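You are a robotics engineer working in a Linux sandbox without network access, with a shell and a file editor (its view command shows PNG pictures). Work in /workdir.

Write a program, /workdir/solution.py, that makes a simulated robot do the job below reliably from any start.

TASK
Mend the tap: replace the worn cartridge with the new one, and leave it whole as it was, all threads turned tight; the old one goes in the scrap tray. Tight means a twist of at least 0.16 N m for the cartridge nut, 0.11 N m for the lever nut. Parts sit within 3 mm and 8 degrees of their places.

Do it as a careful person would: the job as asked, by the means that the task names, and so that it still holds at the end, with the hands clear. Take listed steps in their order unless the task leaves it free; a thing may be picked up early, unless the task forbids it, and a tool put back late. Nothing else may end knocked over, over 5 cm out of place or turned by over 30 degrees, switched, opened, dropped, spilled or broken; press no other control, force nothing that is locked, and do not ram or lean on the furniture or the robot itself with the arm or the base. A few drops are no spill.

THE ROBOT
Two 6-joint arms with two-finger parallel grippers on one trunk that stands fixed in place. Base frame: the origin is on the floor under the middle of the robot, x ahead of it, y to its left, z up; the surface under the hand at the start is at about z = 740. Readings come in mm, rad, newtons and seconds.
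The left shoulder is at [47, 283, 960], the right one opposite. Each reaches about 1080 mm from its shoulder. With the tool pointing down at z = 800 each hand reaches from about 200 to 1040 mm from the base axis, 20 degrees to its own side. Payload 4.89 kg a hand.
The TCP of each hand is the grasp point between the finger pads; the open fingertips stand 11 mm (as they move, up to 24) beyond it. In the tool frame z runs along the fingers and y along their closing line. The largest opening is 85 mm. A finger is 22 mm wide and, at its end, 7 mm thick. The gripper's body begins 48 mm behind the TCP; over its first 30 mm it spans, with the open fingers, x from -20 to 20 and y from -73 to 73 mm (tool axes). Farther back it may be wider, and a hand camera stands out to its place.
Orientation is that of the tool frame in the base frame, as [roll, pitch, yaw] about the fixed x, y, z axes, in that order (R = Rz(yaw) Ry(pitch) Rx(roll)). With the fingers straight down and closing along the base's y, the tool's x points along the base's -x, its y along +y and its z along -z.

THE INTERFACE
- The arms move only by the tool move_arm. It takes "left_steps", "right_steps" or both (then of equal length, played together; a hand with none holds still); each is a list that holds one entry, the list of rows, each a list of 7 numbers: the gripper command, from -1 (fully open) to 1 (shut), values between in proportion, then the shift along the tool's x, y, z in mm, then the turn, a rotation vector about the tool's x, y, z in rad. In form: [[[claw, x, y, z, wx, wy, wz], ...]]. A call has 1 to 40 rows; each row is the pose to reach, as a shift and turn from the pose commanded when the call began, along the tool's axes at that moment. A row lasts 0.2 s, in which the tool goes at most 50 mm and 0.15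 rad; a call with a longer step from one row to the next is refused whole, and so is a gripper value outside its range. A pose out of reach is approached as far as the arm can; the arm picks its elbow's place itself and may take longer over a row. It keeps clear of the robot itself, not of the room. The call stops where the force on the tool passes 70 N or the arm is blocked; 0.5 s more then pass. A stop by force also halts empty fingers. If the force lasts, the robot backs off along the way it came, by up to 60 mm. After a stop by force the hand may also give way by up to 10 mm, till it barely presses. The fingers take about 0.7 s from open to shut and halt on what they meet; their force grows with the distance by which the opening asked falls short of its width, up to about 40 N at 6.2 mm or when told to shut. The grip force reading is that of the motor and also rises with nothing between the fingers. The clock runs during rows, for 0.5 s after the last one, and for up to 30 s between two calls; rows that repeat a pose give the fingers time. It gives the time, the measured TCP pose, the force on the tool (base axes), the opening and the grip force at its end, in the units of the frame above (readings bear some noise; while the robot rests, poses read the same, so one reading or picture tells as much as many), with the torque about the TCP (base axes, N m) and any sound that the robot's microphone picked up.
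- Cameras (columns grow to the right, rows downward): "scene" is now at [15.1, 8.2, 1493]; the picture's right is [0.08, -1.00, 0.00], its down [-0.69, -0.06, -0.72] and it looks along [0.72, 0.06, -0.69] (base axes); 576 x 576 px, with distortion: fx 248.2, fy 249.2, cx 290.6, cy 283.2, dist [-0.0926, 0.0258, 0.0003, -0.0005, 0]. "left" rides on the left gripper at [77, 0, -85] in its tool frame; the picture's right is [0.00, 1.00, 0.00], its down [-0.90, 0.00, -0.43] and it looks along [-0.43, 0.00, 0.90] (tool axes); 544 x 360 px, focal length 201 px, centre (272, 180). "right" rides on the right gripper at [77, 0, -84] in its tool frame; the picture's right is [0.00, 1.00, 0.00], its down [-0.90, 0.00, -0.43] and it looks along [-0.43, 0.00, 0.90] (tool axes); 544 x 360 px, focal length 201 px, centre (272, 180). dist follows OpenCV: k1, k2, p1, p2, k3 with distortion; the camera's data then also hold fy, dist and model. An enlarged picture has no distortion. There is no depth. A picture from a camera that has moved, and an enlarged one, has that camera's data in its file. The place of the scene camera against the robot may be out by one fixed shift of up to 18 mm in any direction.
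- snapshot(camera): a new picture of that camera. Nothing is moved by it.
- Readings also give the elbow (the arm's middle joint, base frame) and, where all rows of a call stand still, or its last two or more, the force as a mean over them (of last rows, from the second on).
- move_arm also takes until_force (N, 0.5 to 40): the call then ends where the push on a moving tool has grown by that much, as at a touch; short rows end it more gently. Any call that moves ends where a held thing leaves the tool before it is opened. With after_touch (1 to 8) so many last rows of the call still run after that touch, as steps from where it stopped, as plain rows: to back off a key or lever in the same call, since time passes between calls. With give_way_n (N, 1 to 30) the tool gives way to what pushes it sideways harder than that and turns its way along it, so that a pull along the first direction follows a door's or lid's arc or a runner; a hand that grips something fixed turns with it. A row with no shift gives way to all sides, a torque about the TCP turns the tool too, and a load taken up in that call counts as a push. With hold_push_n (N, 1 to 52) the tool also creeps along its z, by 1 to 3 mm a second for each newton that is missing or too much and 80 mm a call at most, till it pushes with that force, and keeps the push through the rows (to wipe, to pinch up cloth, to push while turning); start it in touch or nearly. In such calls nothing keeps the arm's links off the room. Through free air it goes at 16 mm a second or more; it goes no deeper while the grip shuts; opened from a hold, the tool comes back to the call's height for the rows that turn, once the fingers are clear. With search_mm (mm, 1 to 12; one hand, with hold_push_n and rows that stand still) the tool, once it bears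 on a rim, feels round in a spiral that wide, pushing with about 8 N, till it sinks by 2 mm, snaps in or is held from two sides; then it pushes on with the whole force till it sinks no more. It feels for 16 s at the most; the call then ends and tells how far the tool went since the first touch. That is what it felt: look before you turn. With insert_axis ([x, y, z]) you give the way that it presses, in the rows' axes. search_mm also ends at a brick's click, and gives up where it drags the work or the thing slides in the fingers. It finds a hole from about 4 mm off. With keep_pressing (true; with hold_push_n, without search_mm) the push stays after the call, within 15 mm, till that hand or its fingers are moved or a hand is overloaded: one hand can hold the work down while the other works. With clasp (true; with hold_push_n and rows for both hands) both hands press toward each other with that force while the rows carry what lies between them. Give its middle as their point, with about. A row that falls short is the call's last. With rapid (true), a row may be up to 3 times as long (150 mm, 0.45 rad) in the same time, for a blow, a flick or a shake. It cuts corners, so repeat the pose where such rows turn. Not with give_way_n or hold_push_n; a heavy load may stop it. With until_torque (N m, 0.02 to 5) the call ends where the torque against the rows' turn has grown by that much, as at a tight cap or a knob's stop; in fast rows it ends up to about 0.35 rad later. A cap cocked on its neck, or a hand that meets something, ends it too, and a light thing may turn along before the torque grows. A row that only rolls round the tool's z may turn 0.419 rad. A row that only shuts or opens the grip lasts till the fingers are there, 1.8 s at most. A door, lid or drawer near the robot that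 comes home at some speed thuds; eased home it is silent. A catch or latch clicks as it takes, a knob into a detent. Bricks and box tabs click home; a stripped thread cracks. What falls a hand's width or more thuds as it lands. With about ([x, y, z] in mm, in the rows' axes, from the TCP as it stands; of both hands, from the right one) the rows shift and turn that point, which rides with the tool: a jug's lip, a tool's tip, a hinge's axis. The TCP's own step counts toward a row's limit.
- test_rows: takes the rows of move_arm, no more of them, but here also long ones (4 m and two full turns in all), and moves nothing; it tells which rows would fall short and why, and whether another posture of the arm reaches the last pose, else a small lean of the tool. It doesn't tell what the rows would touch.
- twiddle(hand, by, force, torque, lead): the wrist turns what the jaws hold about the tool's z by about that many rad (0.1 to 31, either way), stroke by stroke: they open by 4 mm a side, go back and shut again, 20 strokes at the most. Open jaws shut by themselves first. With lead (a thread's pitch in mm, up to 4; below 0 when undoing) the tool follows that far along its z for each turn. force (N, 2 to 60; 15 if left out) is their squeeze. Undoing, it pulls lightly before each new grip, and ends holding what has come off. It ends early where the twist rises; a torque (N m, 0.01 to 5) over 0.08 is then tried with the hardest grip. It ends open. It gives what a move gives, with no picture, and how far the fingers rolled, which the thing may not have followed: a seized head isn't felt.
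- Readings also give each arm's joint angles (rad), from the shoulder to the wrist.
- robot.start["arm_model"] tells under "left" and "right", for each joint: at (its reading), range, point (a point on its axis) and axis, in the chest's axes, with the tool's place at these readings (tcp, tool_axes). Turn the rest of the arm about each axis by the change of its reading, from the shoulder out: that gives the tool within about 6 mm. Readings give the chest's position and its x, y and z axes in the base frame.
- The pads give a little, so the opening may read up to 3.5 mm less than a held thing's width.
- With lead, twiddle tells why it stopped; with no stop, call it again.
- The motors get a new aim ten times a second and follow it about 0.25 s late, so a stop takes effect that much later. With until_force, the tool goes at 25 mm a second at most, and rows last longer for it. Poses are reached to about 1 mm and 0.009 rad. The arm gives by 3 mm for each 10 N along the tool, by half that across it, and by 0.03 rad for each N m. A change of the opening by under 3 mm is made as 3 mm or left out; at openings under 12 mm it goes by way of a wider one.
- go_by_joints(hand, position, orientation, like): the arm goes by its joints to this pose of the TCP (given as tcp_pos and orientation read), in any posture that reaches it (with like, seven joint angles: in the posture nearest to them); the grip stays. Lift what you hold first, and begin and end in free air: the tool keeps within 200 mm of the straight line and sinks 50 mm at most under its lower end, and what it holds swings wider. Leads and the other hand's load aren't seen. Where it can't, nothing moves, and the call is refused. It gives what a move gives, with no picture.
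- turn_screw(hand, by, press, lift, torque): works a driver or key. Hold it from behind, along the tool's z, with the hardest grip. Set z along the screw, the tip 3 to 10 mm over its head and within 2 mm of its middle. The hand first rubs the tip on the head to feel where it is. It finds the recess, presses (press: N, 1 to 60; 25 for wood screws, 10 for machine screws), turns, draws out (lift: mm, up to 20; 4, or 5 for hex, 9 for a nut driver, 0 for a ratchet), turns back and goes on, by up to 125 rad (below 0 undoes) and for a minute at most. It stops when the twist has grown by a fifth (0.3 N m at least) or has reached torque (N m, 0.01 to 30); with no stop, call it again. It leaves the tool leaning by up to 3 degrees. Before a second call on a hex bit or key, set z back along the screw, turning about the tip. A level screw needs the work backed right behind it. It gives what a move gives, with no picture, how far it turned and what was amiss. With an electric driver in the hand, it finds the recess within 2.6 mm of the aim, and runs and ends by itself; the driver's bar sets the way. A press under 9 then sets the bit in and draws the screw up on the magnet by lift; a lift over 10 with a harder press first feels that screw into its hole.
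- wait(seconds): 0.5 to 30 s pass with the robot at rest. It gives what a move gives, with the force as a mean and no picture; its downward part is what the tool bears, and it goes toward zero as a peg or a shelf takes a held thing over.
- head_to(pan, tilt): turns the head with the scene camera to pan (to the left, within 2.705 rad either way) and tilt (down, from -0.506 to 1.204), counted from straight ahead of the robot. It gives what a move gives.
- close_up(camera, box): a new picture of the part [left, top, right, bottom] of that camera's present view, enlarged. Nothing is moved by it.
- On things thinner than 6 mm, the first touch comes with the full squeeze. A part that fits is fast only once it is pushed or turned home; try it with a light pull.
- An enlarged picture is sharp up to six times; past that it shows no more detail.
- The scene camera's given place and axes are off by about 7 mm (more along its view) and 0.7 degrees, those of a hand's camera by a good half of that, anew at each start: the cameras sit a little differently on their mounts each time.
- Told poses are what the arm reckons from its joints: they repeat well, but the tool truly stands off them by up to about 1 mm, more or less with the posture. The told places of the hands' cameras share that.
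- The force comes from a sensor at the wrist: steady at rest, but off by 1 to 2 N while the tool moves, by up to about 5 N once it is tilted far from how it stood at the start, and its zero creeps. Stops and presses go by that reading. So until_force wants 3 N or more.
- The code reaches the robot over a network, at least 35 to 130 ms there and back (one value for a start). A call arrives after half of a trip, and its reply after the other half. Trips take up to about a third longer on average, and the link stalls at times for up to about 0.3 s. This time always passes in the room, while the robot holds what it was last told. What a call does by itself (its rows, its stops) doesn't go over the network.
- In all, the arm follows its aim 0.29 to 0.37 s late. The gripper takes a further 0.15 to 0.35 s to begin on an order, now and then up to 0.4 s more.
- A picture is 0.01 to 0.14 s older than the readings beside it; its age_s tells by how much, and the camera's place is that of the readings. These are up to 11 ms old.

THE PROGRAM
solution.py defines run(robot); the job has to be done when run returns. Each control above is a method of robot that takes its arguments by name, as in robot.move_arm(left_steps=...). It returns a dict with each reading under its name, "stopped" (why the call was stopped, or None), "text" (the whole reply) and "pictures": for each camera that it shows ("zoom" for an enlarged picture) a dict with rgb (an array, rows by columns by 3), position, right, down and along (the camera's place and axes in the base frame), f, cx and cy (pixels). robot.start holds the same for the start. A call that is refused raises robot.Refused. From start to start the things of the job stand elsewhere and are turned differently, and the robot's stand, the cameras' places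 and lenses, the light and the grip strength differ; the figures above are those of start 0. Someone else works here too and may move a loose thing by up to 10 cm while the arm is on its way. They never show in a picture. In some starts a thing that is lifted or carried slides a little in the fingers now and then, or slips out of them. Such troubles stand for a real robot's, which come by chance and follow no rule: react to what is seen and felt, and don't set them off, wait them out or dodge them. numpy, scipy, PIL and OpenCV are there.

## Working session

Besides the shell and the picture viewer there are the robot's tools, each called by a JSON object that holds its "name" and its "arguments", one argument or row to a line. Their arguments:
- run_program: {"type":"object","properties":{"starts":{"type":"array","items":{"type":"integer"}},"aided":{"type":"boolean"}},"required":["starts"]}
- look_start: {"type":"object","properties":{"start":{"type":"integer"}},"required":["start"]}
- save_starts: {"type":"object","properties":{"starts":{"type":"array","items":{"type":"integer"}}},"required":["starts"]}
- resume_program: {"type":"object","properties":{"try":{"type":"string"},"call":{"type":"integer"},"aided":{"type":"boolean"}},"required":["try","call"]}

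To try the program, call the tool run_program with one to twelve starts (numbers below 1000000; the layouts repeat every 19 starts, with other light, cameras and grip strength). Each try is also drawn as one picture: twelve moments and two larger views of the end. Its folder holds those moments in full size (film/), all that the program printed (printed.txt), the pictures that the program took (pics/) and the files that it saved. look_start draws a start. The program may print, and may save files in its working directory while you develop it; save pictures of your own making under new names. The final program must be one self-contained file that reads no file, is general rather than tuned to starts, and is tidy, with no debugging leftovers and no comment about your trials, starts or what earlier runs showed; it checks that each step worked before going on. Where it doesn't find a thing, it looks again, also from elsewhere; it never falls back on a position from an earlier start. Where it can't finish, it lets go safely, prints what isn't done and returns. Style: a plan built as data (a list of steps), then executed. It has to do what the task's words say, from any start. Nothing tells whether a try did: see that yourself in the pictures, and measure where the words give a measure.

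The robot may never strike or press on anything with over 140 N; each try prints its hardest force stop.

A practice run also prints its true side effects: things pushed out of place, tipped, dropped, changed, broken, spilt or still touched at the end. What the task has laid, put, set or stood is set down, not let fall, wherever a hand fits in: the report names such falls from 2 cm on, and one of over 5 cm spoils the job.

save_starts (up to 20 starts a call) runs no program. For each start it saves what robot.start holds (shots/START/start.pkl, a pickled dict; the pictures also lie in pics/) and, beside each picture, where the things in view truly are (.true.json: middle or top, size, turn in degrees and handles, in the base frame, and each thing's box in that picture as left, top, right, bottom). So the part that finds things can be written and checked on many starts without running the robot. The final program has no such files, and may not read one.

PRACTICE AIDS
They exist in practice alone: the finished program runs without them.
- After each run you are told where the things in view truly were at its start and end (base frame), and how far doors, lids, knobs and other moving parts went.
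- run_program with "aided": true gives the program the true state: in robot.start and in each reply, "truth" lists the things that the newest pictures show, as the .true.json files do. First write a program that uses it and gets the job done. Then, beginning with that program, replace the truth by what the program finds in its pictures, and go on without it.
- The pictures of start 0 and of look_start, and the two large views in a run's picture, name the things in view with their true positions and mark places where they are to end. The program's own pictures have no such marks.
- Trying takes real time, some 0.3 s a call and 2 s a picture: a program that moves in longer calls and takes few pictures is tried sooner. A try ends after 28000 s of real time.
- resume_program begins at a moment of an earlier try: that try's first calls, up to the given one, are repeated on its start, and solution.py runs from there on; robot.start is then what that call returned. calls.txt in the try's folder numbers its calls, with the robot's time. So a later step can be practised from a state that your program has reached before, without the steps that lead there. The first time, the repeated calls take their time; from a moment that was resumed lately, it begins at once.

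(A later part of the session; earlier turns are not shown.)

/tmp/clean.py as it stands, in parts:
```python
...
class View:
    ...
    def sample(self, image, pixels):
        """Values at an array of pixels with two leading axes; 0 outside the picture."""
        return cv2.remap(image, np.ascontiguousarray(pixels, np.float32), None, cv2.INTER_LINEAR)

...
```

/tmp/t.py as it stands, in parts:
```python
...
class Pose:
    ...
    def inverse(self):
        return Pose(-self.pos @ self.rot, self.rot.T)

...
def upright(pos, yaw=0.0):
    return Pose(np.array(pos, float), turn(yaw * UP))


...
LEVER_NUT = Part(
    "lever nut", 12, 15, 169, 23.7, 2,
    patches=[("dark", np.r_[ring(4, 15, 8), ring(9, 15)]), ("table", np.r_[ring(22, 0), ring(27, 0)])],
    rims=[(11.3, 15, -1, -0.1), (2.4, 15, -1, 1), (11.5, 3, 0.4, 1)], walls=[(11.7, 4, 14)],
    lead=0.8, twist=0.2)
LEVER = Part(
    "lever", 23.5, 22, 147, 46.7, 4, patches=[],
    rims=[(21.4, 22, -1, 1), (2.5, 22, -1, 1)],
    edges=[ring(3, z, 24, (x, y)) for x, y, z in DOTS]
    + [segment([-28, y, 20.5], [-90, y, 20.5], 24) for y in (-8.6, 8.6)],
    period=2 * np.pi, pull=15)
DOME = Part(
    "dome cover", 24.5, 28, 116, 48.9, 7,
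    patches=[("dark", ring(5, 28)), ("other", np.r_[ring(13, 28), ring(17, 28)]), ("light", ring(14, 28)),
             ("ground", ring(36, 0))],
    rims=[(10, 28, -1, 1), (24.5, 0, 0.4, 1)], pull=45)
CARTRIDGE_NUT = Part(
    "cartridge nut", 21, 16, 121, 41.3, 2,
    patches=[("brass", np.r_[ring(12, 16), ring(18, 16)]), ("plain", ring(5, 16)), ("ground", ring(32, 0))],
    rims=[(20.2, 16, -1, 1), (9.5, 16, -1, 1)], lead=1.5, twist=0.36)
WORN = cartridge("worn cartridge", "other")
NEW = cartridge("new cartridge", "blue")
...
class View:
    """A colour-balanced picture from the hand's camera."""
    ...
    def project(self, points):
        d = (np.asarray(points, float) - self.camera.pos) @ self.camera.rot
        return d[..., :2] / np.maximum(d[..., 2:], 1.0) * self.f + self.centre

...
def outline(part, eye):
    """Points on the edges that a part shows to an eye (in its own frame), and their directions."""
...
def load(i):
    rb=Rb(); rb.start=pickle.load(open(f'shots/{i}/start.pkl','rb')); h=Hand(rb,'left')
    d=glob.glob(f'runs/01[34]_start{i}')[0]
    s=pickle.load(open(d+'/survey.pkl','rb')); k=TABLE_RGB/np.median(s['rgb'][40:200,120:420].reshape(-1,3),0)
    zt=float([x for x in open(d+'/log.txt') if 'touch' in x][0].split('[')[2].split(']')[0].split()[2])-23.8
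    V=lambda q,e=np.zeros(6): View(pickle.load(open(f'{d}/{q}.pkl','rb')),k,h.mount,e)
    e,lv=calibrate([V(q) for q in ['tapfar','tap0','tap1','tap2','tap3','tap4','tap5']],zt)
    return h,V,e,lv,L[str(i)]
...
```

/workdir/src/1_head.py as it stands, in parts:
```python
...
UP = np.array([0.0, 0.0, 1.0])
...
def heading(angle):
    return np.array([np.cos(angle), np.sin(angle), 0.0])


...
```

```bash
cd /workdir; grep -v '\] *\. ' runs/015_start0/log.txt | grep -v '> travel\|> grip\|> take\|spot .*= \[\]' | head -150 | cut -c1-260
```

```text
[   0    0.0] > find_tap 
[   1    4.2]  > look_out  520 120
[   4    7.7]  < look_out = V4 
[   7   10.9] > measure_tap 
[  24   32.3]  < calibrate [V9,V12,V15,V17] 924.00 = [[ 0.71  4.37 -6.4  -0.    0.01 -0.01],P([749.   149.67 887.  ] y0.9 t0.0)] 
[  28   42.8]  < calibrate [V9,V12,V15,V17] 924.20 = [[ 0.7   4.46 -6.57 -0.    0.01 -0.01],P([749.   149.67 887.2 ] y0.9 t0.0)] 
[  28   42.8] > remove  lever nut
[  28   42.8]   > unscrew  lever nut
[  28   42.8]    > come_to  lever nut P([749.   149.67 935.11] y-168.5 t0.0)
[  34   54.8]     > reach_round  lever nut P([749.   149.67 935.11] y-168.5 t0.0)
[  62  120.2]   > lift  18.81 5
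[  63  122.0]  > lay_aside 
[  63  122.0]   > set_down  P([710.   360.   766.11] y145.5 t0.0)
[  67  130.8]    > let_go 
[  69  133.9] > remove  lever
[  69  133.9]   > pull_off  lever
[  69  133.9]    > come_to  lever P([749.   149.67 912.61] y0.9 t0.0)
[  77  149.2]     > reach_round  lever P([749.   149.67 912.61] y0.9 t0.0)
[  80  157.2]   > lift  26.10 5
[  81  159.4]  > lay_aside 
[  81  159.4]   > set_down  P([570.2   19.83 766.  ] y0.8 t0.1)
[  85  168.6]    > let_go 
[  87  172.0] > remove  dome cover
[  87  172.0]   > pull_off  dome cover
[  87  172.0]    > come_to  dome cover P([749.   149.67 884.22] y-0.0 t0.0)
[  92  180.7]     > reach_round  dome cover P([749.   149.67 884.22] y-0.0 t0.0)
[  95  188.7]   > lift  57.70 5
[  96  192.1]  > lay_aside 
[  96  192.1]   > set_down  P([570.11 280.62 768.9 ] y-1.0 t0.2)
[ 100  201.6]    > let_go 
[ 102  204.9] > remove  cartridge nut
[ 102  204.9]   > unscrew  cartridge nut
[ 102  204.9]    > come_to  cartridge nut P([749.   149.67 885.49] y-168.5 t0.0)
[ 108  218.6]     > reach_round  cartridge nut P([749.   149.67 885.49] y-168.5 t0.0)
[ 130  273.0]   > lift  64.69 5
[ 131  276.6]  > lay_aside 
[ 131  276.6]   > set_down  P([480.   150.   764.49] y130.5 t0.0)
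[ 135  285.5]    > let_go 
[ 137  288.6] > scrap  worn cartridge
[ 137  288.6]  > find_tray 
[ 137  288.6]   > look_over  [ 752. -132.  740.] -0.52
[ 141  296.6]   > pull_off  worn cartridge
[ 141  296.6]    > come_to  worn cartridge P([746.58 149.63 914.87] y0.9 t8.6)
[ 145  303.7]     > reach_round  worn cartridge P([746.58 149.63 914.87] y0.9 t8.6)
[ 148  311.4]   > lift  22.40 5
[ 149  313.4]  > find_tray 
[ 149  313.4]   > look_over  [ 760.  -132.   800.2] -0.52
[ 152  317.5]  > set_down  P([ 753.9  -130.83  817.  ] y-29.9 t8.3)
[ 156  325.2]   > let_go 
[ 158  328.8] > fit  new cartridge
[ 158  328.8]  > bring  new cartridge
[ 158  328.8]   > pick_up  new cartridge
[ 159  330.7]    > find  new cartridge
[ 159  330.7]     > look_out  520 120
[ 162  336.5]     < look_out = V162 
[ 170  336.5]     < spot new cartridge V170 [700.    0.  740.2] = [P([613.73  80.36 740.2 ] y-0.0 t0.0)] TRUE@336 c[614.0, 80.0, 778.0] z[740.0, 816.0] y179.0 tilt0
[ 177  336.5]     > look_over  [613.73  80.36 740.2 ]
[ 180  343.7]     < spot new cartridge V180 [613.73  80.36 740.2 ] = [P([612.55  80.36 740.2 ] y-0.0 t0.0)] TRUE@344 c[614.0, 80.0, 778.0] z[740.0, 816.0] y179.0 tilt0
[ 181  343.7]     < spot new cartridge V181 [612.55  80.36 740.2 ] = [P([613.55  79.36 740.2 ] y-0.0 t0.0)] TRUE@344 c[614.0, 80.0, 778.0] z[740.0, 816.0] y179.0 tilt0
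[ 181  343.7]     < fit_standing new cartridge [V181] P([613.55  79.36 740.2 ] y-0.0 t0.0) = [P([613.68  80.02 740.21] y1.6 t0.0),0.69] TRUE@344 c[614.0, 80.0, 778.0] z[740.0, 816.0] y179.0 tilt0
[ 181  343.7]    < find = V181 TRUE@344 c[614.0, 80.0, 778.0] z[740.0, 816.0] y179.0 tilt0
[ 184  348.8]    < fit_standing new cartridge [V181,V184] P([613.68  80.02 740.21] y1.6 t0.0) = [P([613.42  79.98 741.66] y0.2 t0.0),0.62] TRUE@349 c[614.0, 80.0, 778.0] z[740.0, 816.0] y179.0 tilt0
[ 189  355.7]    > reach_round  new cartridge P([613.42  79.98 812.86] y-89.8 t0.0)
[ 191  360.7]    > see_held 
[ 192  360.7]     < fit_held new cartridge V192 P([ 0.12  0.   70.94] y-90.3 t0.1) = [P([-0.44 -0.14 73.41] y-90.3 t0.2),0.51] TRUE@361 c[614.0, 80.0, 778.0] z[740.0, 816.0] y179.0 tilt1
[ 192  360.7]    < see_held = [P([-0.44 -0.14 73.41] y-90.3 t0.2),0.51] 
[ 192  360.7]    > lift  20
[ 196  368.9]   > see_held 
[ 197  368.9]    < fit_held new cartridge V197 P([ 0.12  0.   70.94] y-90.3 t0.1) = [P([ 0.   -0.17 72.04] y-90.3 t0.1),0.45] TRUE@369 c[748.0, 149.0, 920.0] z[882.0, 958.0] y-90.0 tilt0
[ 197  368.9]   < see_held = [P([ 0.   -0.17 72.04] y-90.3 t0.1),0.45] 
[ 197  368.9]   > lay_aside 
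[ 197  368.9]    > set_down  P([589.98 419.89 811.14] y-0.3 t0.1)
[ 201  378.3]     > let_go 
[ 203  381.8]   > pick_up  new cartridge
[ 204  383.8]    > find  new cartridge
[ 204  383.8]     > look_over  [590.46 419.63 740.2 ]
[ 207  386.9]     < spot new cartridge V207 [590.46 419.63 740.2 ] = [P([588.1  419.63 740.2 ] y-0.0 t0.0)] TRUE@387 c[590.0, 420.0, 778.0] z[740.0, 816.0] y-91.0 tilt0
[ 208  386.9]     < spot new cartridge V208 [588.1  419.63 740.2 ] = [P([589.1  418.63 740.2 ] y-0.0 t0.0)] TRUE@387 c[590.0, 420.0, 778.0] z[740.0, 816.0] y-91.0 tilt0
[ 208  386.9]     < fit_standing new cartridge [V208] P([589.1  418.63 740.2 ] y-0.0 t0.0) = [P([589.25 419.29 740.2 ] y1.6 t0.0),0.67] TRUE@387 c[590.0, 420.0, 778.0] z[740.0, 816.0] y-91.0 tilt0
[ 208  386.9]    < find = V208 TRUE@387 c[590.0, 420.0, 778.0] z[740.0, 816.0] y-91.0 tilt0
[ 211  390.3]    < fit_standing new cartridge [V208,V211] P([589.25 419.29 740.2 ] y1.6 t0.0) = [P([589.18 419.24 740.56] y1.8 t0.0),0.69] TRUE@390 c[590.0, 420.0, 778.0] z[740.0, 816.0] y-91.0 tilt0
[ 216  397.4]    > reach_round  new cartridge P([589.18 419.24 811.76] y1.8 t0.0)
[ 218  402.6]    > see_held 
[ 219  402.6]     < fit_held new cartridge V219 P([ 0.75  0.   71.04] y-0.1 t0.1) = [P([ 0.39 -0.07 74.63] y-0.1 t3.3),0.50] TRUE@403 c[590.0, 419.0, 778.0] z[740.0, 816.0] y-90.0 tilt0
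[ 219  402.6]    < see_held = [P([ 0.39 -0.07 74.63] y-0.1 t3.3),0.50] 
[ 219  402.6]    > lift  20
[ 223  410.4]   > see_held 
[ 224  410.4]    < fit_held new cartridge V224 P([ 0.75  0.   71.04] y-0.1 t0.1) = [P([ 1.2  -0.3  73.47] y-0.1 t3.4),0.46] TRUE@410 c[750.0, 150.0, 920.0] z[882.0, 958.0] y-90.0 tilt1
[ 224  410.4]   < see_held = [P([ 1.2  -0.3  73.47] y-0.1 t3.4),0.46] 
[ 224  410.4]  < bring = P([749.61 149.72 913.24] y0.8 t0.1) TRUE@410 c[750.0, 150.0, 920.0] z[882.0, 958.0] y-90.0 tilt1
[ 224  410.4]  > lower  new cartridge P([749.61 149.72 913.24] y0.8 t0.1)
[ 229  418.2]  > press_home  new cartridge P([749.61 149.72 913.24] y0.8 t0.1)
[ 238  436.6]  > let_go 
[ 240  440.1] > fit  cartridge nut
[ 240  440.1]  > bring  cartridge nut
[ 240  440.1]   > pick_up  cartridge nut
[ 241  442.1]    > find  cartridge nut
[ 241  442.1]     > look_over  [479.76 149.89 740.2 ]
[ 244  446.2]     < spot cartridge nut V244 [479.76 149.89 740.2 ] = [P([478.58 148.71 740.2 ] y-0.0 t0.0),P([451.4  161.71 740.2 ] y-0.0 t0.0),P([505.76 161.71 740.2 ] y-0.0 t0.0)] TRUE@446 c[480.0, 149.0, 748.0] z[740.0, 756.0] y73.0 tilt0
[ 245  446.2]     < spot cartridge nut V245 [478.58 148.71 740.2 ] = [P([478.58 147.71 740.2 ] y-0.0 t0.0)] TRUE@446 c[480.0, 149.0, 748.0] z[740.0, 756.0] y73.0 tilt0
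[ 245  446.2]     < fit_standing cartridge nut [V245] P([478.58 147.71 740.2 ] y-0.0 t0.0) = [P([479.3  149.04 740.86] y-0.0 t0.0),0.82] TRUE@446 c[480.0, 149.0, 748.0] z[740.0, 756.0] y73.0 tilt0
[ 245  446.2]    < find = V245 TRUE@446 c[480.0, 149.0, 748.0] z[740.0, 756.0] y73.0 tilt0
[ 248  449.9]    < fit_standing cartridge nut [V245,V248] P([479.3  149.04 740.86] y-0.0 t0.0) = [P([479.4  149.02 740.59] y-0.0 t0.0),0.77] TRUE@450 c[480.0, 149.0, 748.0] z[740.0, 756.0] y73.0 tilt0
[ 253  456.7]    > reach_round  cartridge nut P([481.53 149.02 766.37] y-0.0 t8.6)
[ 255  461.8]    > see_held 
[ 256  461.8]     < fit_held cartridge nut V256 P([-1.51  0.   25.88] y-0.1 t8.9) = [P([-2.52 -0.46 26.47] y-0.1 t9.2),0.93] TRUE@462 c[480.0, 149.0, 748.0] z[740.0, 756.0] y73.0 tilt0
[ 256  461.8]    < see_held = [P([-2.52 -0.46 26.47] y-0.1 t9.2),0.93] 
[ 256  461.8]    > lift  20
[ 257  463.4]   > lay_aside 
[ 257  463.4]    > set_down  P([482.5  149.99 766.01] y-0.1 t8.9)
[ 261  470.0]     > let_go 
[ 263  473.1]   > pick_up  cartridge nut
[ 264  474.9]    > find  cartridge nut
[ 264  474.9]     > look_over  [480.   150.01 740.2 ]
[ 267  478.3]     < spot cartridge nut V267 [480.   150.01 740.2 ] = [P([478.82 148.83 740.2 ] y-0.0 t0.0),P([508.36 154.74 740.2 ] y-0.0 t0.0),P([452.82 164.2  740.2 ] y-0.0 t0.0)] TRUE@478 c[481.0, 150.0, 748.0] z[740.0, 756.0] y73.0 tilt0
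[ 268  478.3]     < spot cartridge nut V268 [478.82 148.83 740.2 ] = [P([479.82 147.83 740.2 ] y-0.0 t0.0)] TRUE@478 c[481.0, 150.0, 748.0] z[740.0, 756.0] y73.0 tilt0
[ 268  478.3]     < fit_standing cartridge nut [V268] P([479.82 147.83 740.2 ] y-0.0 t0.0) = [P([479.9  149.66 740.98] y-0.0 t0.0),0.79] TRUE@478 c[481.0, 150.0, 748.0] z[740.0, 756.0] y73.0 tilt0
[ 268  478.3]    < find = V268 TRUE@478 c[481.0, 150.0, 748.0] z[740.0, 756.0] y73.0 tilt0
[ 271  482.1]    < fit_standing cartridge nut [V268,V271] P([479.9  149.66 740.98] y-0.0 t0.0) = [P([480.02 149.55 740.57] y-0.0 t0.0),0.78] TRUE@482 c[481.0, 150.0, 748.0] z[740.0, 756.0] y73.0 tilt0
[ 275  487.7]    > reach_round  cartridge nut P([482.16 149.55 766.34] y-0.0 t8.6)
[ 277  492.8]    > see_held 
[ 278  492.8]     < fit_held cartridge nut V278 P([-1.88  0.   25.34] y0.2 t8.7) = [P([-2.9  -0.43 25.97] y0.2 t9.0),0.93] TRUE@493 c[481.0, 149.0, 748.0] z[740.0, 756.0] y74.0 tilt0
[ 278  492.8]    < see_held = [P([-2.9  -0.43 25.97] y0.2 t9.0),0.93] 
[ 278  492.8]    > lift  20
[ 279  494.4]   > lay_aside 
[ 279  494.4]    > set_down  P([481.98 150.05 765.53] y0.2 t8.7)
[ 283  501.1]     > let_go 
[ 285  504.5]   > pick_up  cartridge nut
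[ 286  506.2]    > find  cartridge nut
[ 286  506.2]     > look_over  [480.5  150.15 740.2 ]
[ 289  509.6]     < spot cartridge nut V289 [480.5  150.15 740.2 ] = [P([480.5  148.97 740.2 ] y-0.0 t0.0),P([469.86 177.33 740.2 ] y-0.0 t0.0),P([453.31 135.97 740.2 ] y-0.0 t0.0)] TRUE@510 c[482.0, 150.0, 748.0] z[740.0, 756.0] y74.0 tilt0
[ 290  509.6]     < spot cartridge nut V290 [480.5  148.97 740.2 ] = [P([479.5  147.97 740.2 ] y-0.0 t0.0)] TRUE@510 c[482.0, 150.0, 748.0] z[740.0, 756.0] y74.0 tilt0
[ 290  509.6]     < fit_standing cartridge nut [V290] P([479.5  147.97 740.2 ] y-0.0 t0.0) = [P([480.42 149.71 741.09] y-0.0 t0.0),0.82] TRUE@510 c[482.0, 150.0, 748.0] z[740.0, 756.0] y74.0 tilt0
[ 290  509.6]    < find = V290 TRUE@510 c[482.0, 150.0, 748.0] z[740.0, 756.0] y74.0 tilt0
[ 293  513.3]    < fit_standing cartridge nut [V290,V293] P([480.42 149.71 741.09] y-0.0 t0.0) = [P([480.55 149.7  740.79] y-0.0 t0.0),0.82] TRUE@513 c[482.0, 150.0, 748.0] z[740.0, 756.0] y74.0 tilt0
[ 295  516.4]    > reach_round  cartridge nut P([482.68 149.7  766.57] y-0.0 t8.6)
[ 297  521.4]    > see_held 
[ 298  521.4]     < fit_held cartridge nut V298 P([-2.29  0.   25.55] y-0.1 t8.6) = [P([-2.98 -0.43 26.34] y-0.1 t8.8),0.94] TRUE@521 c[481.0, 150.0, 748.0] z[740.0, 756.0] y74.0 tilt0
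[ 298  521.4]    < see_held = [P([-2.98 -0.43 26.34] y-0.1 t8.8),0.94] 
[ 298  521.4]    > lift  20
[ 299  523.1]   > lay_aside 
[ 299  523.1]    > set_down  P([481.55 150.04 765.81] y-0.1 t8.6)
[ 303  529.6]     > let_go 
[ 305  532.9]   > pick_up  cartridge nut
[ 306  534.7]    > find  cartridge nut
[ 306  534.7]     > look_over  [480.15 150.26 740.2 ]
[ 309  538.1]     < spot cartridge nut V309 [480.15 150.26 740.2 ] = [P([478.96 149.08 740.2 ] y-0.0 t0.0),P([460.05 172.72 740.2 ] y-0.0 t0.0),P([506.15 163.26 740.2 ] y-0.0 t0.0)] TRUE@538 c[481.0, 150.0, 748.0] z[740.0, 756.0] y74.0 tilt0
[ 310  538.1]     < spot cartridge nut V310 [478.96 149.08 740.2 ] = [P([478.96 148.08 740.2 ] y-0.0 t0.0)] TRUE@538 c[481.0, 150.0, 748.0] z[740.0, 756.0] y74.0 tilt0
[ 310  538.1]     < fit_standing cartridge nut [V310] P([478.96 148.08 740.2 ] y-0.0 t0.0) = [P([479.98 149.72 740.37] y-0.0 t0.0),0.82] TRUE@538 c[481.0, 150.0, 748.0] z[740.0, 756.0] y74.0 tilt0
[ 310  538.1]    < find = V310 TRUE@538 c[481.0, 150.0, 748.0] z[740.0, 756.0] y74.0 tilt0
```

```bash
cd /workdir; cat > dev/v_lib.py <<'EOF'
import pickle,glob,json,sys,re
np.set_printoptions(precision=2,suppress=True,linewidth=180)
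PARTS={p.name:p for p in (LEVER_NUT,LEVER,DOME,CARTRIDGE_NUT,WORN,NEW)}
def V(run,n):
    d=run if '/' in run else glob.glob(f'/workdir/runs/{run}')[0]
    p=pickle.load(open(f'{d}/v{n:04d}.pkl','rb')); v=View(p,p['gain'],Pose(*p['mount']),p['error']); v.p=p; v.name=f'{run}:{n}'; return v
def image(v,part=None,pose=None,z=1,crop=True):
    im=np.clip(v.p['rgb']*v.p['gain'],0,255).astype(np.uint8)[:,:,::-1].copy()
    im=cv2.resize(im,None,fx=z,fy=z,interpolation=cv2.INTER_CUBIC)
    if part is not None:
        pts,_=outline(part,pose.inverse()(v.camera.pos))
        for u in (v.project(pose(pts))+0.5)*z-0.5: cv2.circle(im,tuple(np.round(u*16).astype(int)),12,(255,0,255),-1,cv2.LINE_AA,4)
    if crop: w=im.shape[1]; h=im.shape[0]; im=im[:,(w-h)//2-int(20*z):(w+h)//2+int(20*z)].copy()
    cv2.putText(im,v.name,(4,12),0,0.4,(0,255,255),1); return im
def montage(ims,cols,out='pics/m1.png'):
    ims=list(ims); h=max(i.shape[0] for i in ims); w=max(i.shape[1] for i in ims)
    ims=[cv2.copyMakeBorder(i,0,h-i.shape[0],0,w-i.shape[1],0) for i in ims]
    while len(ims)%cols: ims.append(ims[0]*0)
    cv2.imwrite('/workdir/'+out,np.vstack([np.hstack(ims[i:i+cols]) for i in range(0,len(ims),cols)]))
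EOF
cat > dev/x.sh <<'EOF'
#!/bin/sh
cd /workdir; cat src/[1-9]*.py dev/v_lib.py - > /tmp/t.py; python3 /tmp/t.py
EOF
chmod +x dev/x.sh; dev/x.sh <<'EOF'
r='015_start0'; ims=[]
pose=upright([613.5,80,740.2],np.radians(-1))
for n in (181,184): ims.append(image(V(r,n),NEW,pose,1.3))
for n in (192,197):
    v=V(r,n); ims.append(image(v,NEW,v.tool@Pose(*v.p['held']),1.3))
for n in (248,256):
    v=V(r,n); ims.append(image(v,CARTRIDGE_NUT,upright([479.4,149,740.5]),1.3))
montage(ims,3)
EOF
sed -n '/^\[ 224/,/^\[ 240/p' runs/015_start0/log.txt | cut -c1-220
```

```text
[ 224  410.4]    < fit_held new cartridge V224 P([ 0.75  0.   71.04] y-0.1 t0.1) = [P([ 1.2  -0.3  73.47] y-0.1 t3.4),0.46] TRUE@410 c[750.0, 150.0, 920.0] z[882.0, 958.0] y-90.0 tilt1
[ 224  410.4]   < see_held = [P([ 1.2  -0.3  73.47] y-0.1 t3.4),0.46] 
[ 224  410.4]  < bring = P([749.61 149.72 913.24] y0.8 t0.1) TRUE@410 c[750.0, 150.0, 920.0] z[882.0, 958.0] y-90.0 tilt1
[ 224  410.4]  > lower  new cartridge P([749.61 149.72 913.24] y0.8 t0.1)
[ 225  411.8]   . 2 [ 1.    0.34 -0.08  0.02  0.    0.   -0.  ]  -> [750.3, 149.9, 954.1] F [-0.6, 0.4, -0.3] T 0.01 w 8.1 q 0.202  
[ 226  413.0]   . 2 [ 1.    0.34 -0.08 -0.05  0.   -0.   -0.  ]  -> [749.2, 150.0, 954.3] F [-0.2, 0.5, -0.5] T -0.01 w 8.1 q 0.208  
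[ 227  414.2]   . 2 [ 1.   -0.2  -0.14  0.05 -0.    0.    0.  ]  -> [749.2, 149.9, 954.3] F [-0.2, 0.3, -0.3] T -0.01 w 8.1 q 0.208  
[ 228  415.3]   . 2 [ 1.   -0.21 -0.09  0.05 -0.    0.    0.  ]  -> [749.8, 150.0, 953.9] F [-0.2, 0.4, -0.4] T -0.01 w 8.1 q 0.206  
[ 229  418.2]   . 25 [ 1.    0.07  0.04 46.81  0.    0.    0.  ] {'until_force': 4.0} -> [749.9, 150.0, 938.6] F [0.3, -0.1, 0.2] T 0.01 w 8.1 q 0.206 stopped in row 11 (left hand): the force on the tool changed by as mu
[ 229  418.2]  > press_home  new cartridge P([749.61 149.72 913.24] y0.8 t0.1)
[ 230  424.2]   . 28 [ 1.    0.12  0.06 40.36  0.    0.    0.  ] {'until_force': 25} -> [750.2, 149.7, 913.6] F [-0.4, 0.6, 2.0] T -0.02 w 8.1 q 0.206 stopped in row 27 (left hand): the force on the tool changed by as mu
[ 231  425.6]   . 3 [1.   0.02 0.   2.5  0.   0.   0.  ]  -> [750.3, 149.7, 913.6] F [1.1, 0.8, 6.4] T -0.01 w 8.1 q 0.206  
[ 232  426.9]   . 3 [1.   0.02 0.   2.5  0.   0.   0.  ]  -> [750.3, 149.7, 913.6] F [0.2, 0.8, 10.3] T -0.03 w 8.1 q 0.206  
[ 233  428.3]   . 3 [1.   0.02 0.   2.5  0.   0.   0.  ]  -> [750.2, 149.7, 913.6] F [-0.9, 1.4, 16.2] T -0.01 w 8.1 q 0.206  
[ 234  429.7]   . 3 [1.   0.02 0.   2.5  0.   0.   0.  ]  -> [750.2, 149.7, 913.6] F [-1.8, 1.6, 19.9] T -0.01 w 8.1 q 0.206  
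[ 235  431.0]   . 3 [1.   0.02 0.   2.5  0.   0.   0.  ]  -> [750.2, 149.7, 913.6] F [-6.2, 2.1, 26.1] T 0.0 w 8.1 q 0.206  
[ 236  432.4]   . 3 [1.   0.02 0.   2.5  0.   0.   0.  ]  -> [750.2, 149.7, 913.6] F [-3.7, 1.9, 29.9] T -0.01 w 8.1 q 0.206  
[ 237  433.8]   . 3 [1.   0.02 0.   2.5  0.   0.   0.  ]  -> [750.2, 149.7, 913.6] F [-8.0, 2.8, 35.9] T -0.02 w 8.1 q 0.206  
[ 238  436.6]   . 10 [  1.    -0.12  -0.03 -17.5    0.     0.     0.  ]  -> [750.3, 149.7, 913.6] F [-0.9, 0.5, 3.2] T -0.01 w 8.1 q 0.206  
[ 238  436.6]  > let_go 
[ 239  438.1]   . 2 [0.39 0.   0.   0.   0.   0.   0.  ]  -> [750.3, 149.8, 913.0] F [-0.2, 0.2, 0.3] T -0.01 w 25.7 q 0.206  
[ 240  440.1]   . 6 [  0.39  -0.31  -0.07 -44.     0.     0.     0.  ]  -> [750.2, 149.7, 956.9] F [-0.1, 0.0, -0.6] T -0.02 w 25.7 q 0.206  
```

View /workdir/pics/m1.png

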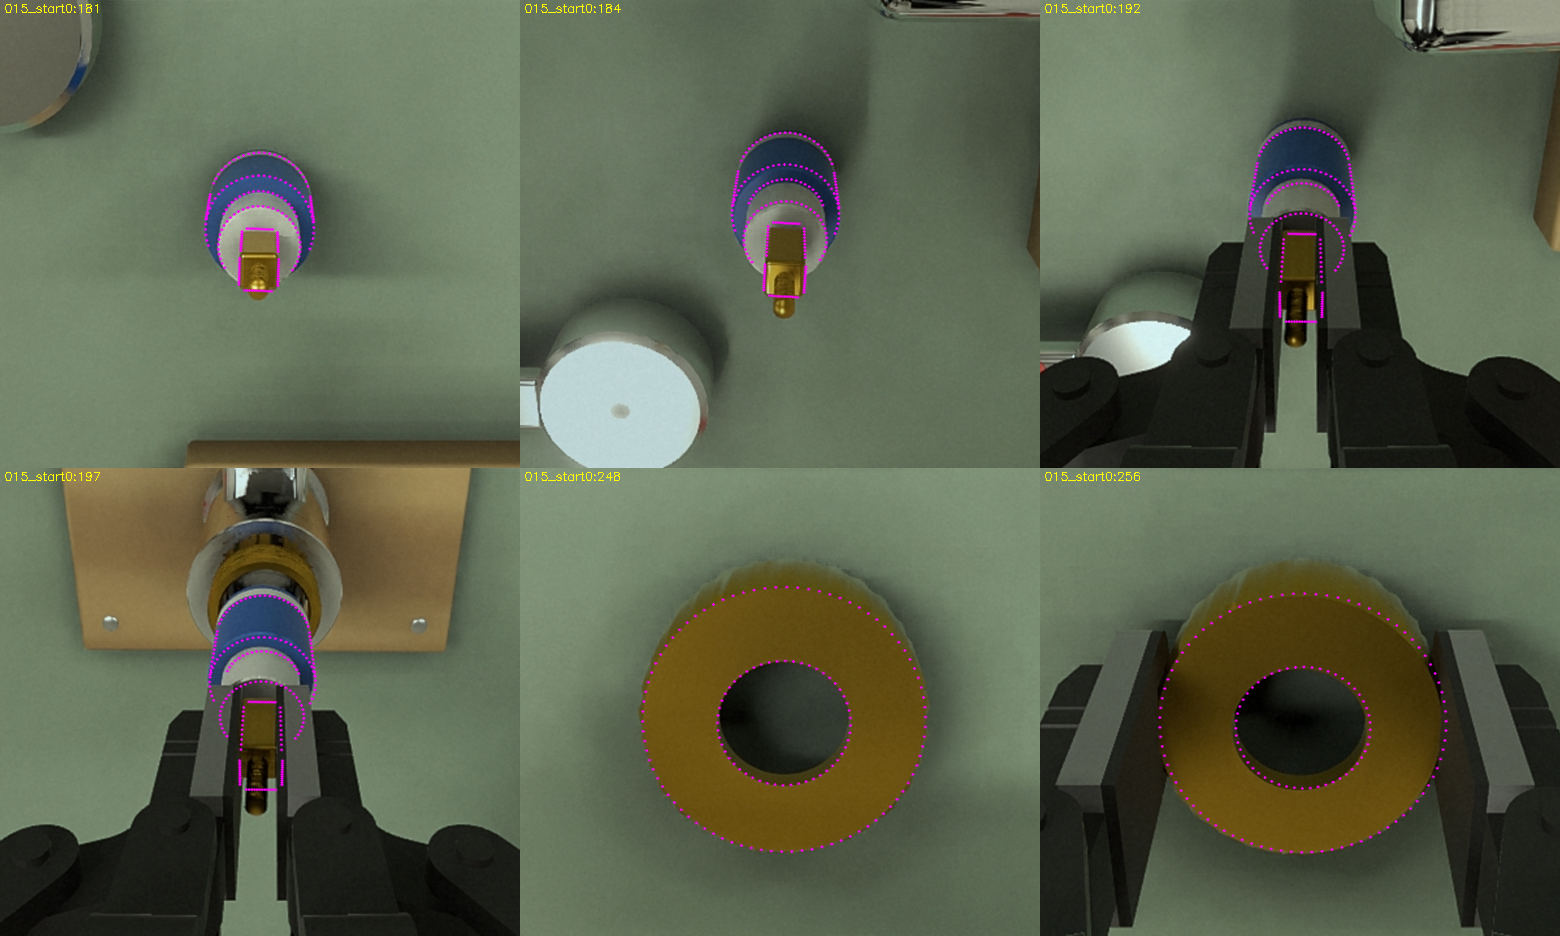

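```bash
cd /workdir; dev/x.sh <<'EOF'
r='015_start0'
# profile along the side facing the camera: print edge positions as heights for assumed radii
def edges(v,pose,rad,zs,side=1):
    eye=pose.inverse()(v.camera.pos); t=np.arctan2(eye[1],eye[0])
    d=heading(t); n=np.cross(UP,d)
    pts=np.array([[pose(side*rad*d+o*n+z*UP) for z in zs] for o in (-.6,-.3,0,.3,.6)])
    val=np.sqrt(v.sample(v.rgb,v.project(pts))+10).mean(0)
    g=np.linalg.norm(val[6:]-val[:-6],axis=1); zz=zs[3:-3]
    return [(round(zz[i],1),round(float(g[i]),1)) for i in range(1,len(g)-1) if g[i]>0.7 and g[i]>=g[max(0,i-5):i+6].max()]
for ns,pose in (((181,184,192),upright([613.6,80,740.2])),((208,211,219),upright([589.25,419.3,740.2]))):
    for name,rad,lo,hi,side in (('body',12.5,-8,34,1),('neck',9,26,48,1),('stem',4,40,66,1),('back',4,56,70,-1),('pin',0,68,84,1)):
        for n in ns:
            print(name,n,str(edges(V(r,n),pose,rad,np.arange(lo,hi,0.1),side)).replace('np.float64',''))
ims=[]
for n in (184,211,219):
    im=image(V(r,n),z=3); ims.append(im[250:900,400:800])
montage(ims,3)
EOF
```

```text
body 181 [((7.3), 1.0)]
body 184 [((4.7), 1.3), ((9.6), 1.1)]
body 192 [((5.1), 1.4), ((9.1), 1.4)]
neck 181 [((30.6), 1.2), ((43.9), 0.8)]
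neck 184 [((31.7), 1.3), ((45.7), 0.8)]
neck 192 [((32.4), 2.2), ((46.9), 2.2)]
stem 181 [((45.9), 1.0), ((62.1), 1.5), ((63.8), 2.1)]
stem 184 [((47.2), 0.7), ((64.8), 1.1)]
stem 192 [((46.3), 1.4), ((64.4), 2.8)]
back 181 [((59.3), 1.3), ((62.2), 2.1), ((68.9), 1.2)]
back 184 [((64.7), 1.2), ((68.2), 1.5)]
back 192 [((57.1), 0.8)]
pin 181 [((68.6), 1.6), ((72.2), 1.3), ((74.9), 2.3), ((81.3), 1.3)]
pin 184 [((72.4), 1.2), ((75.7), 1.6), ((77.6), 1.7), ((79.4), 2.3)]
pin 192 [((77.5), 3.7)]
body 208 [((6.9), 1.1)]
body 211 [((0.6), 0.7), ((2.5), 1.4), ((7.4), 1.6)]
body 219 [((1.6), 1.3), ((3.3), 1.7), ((8.0), 2.0), ((30.4), 1.0)]
neck 208 [((29.1), 1.0), ((30.4), 1.5)]
neck 211 [((30.7), 2.2), ((44.4), 1.1), ((46.0), 0.8)]
neck 219 [((31.3), 2.1), ((46.2), 2.6)]
stem 208 [((45.7), 0.7), ((62.1), 1.5), ((63.7), 2.2)]
stem 211 [((45.5), 1.8), ((61.9), 1.9), ((63.1), 4.2), ((64.4), 3.9)]
stem 219 [((45.6), 0.9), ((63.8), 3.1)]
back 208 [((59.2), 1.2), ((62.1), 2.2), ((68.0), 1.3)]
back 211 [((63.7), 1.2), ((65.4), 1.9), ((67.1), 3.6)]
back 219 [((57.5), 0.9), ((62.4), 1.1), ((68.2), 1.4)]
pin 208 [((68.6), 2.3), ((70.5), 0.7), ((72.1), 1.3), ((74.9), 2.4), ((80.5), 1.3)]
pin 211 [((71.4), 1.2), ((72.9), 1.9), ((74.6), 3.8), ((78.5), 2.2)]
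pin 219 [((72.9), 1.5), ((76.6), 4.1)]
```

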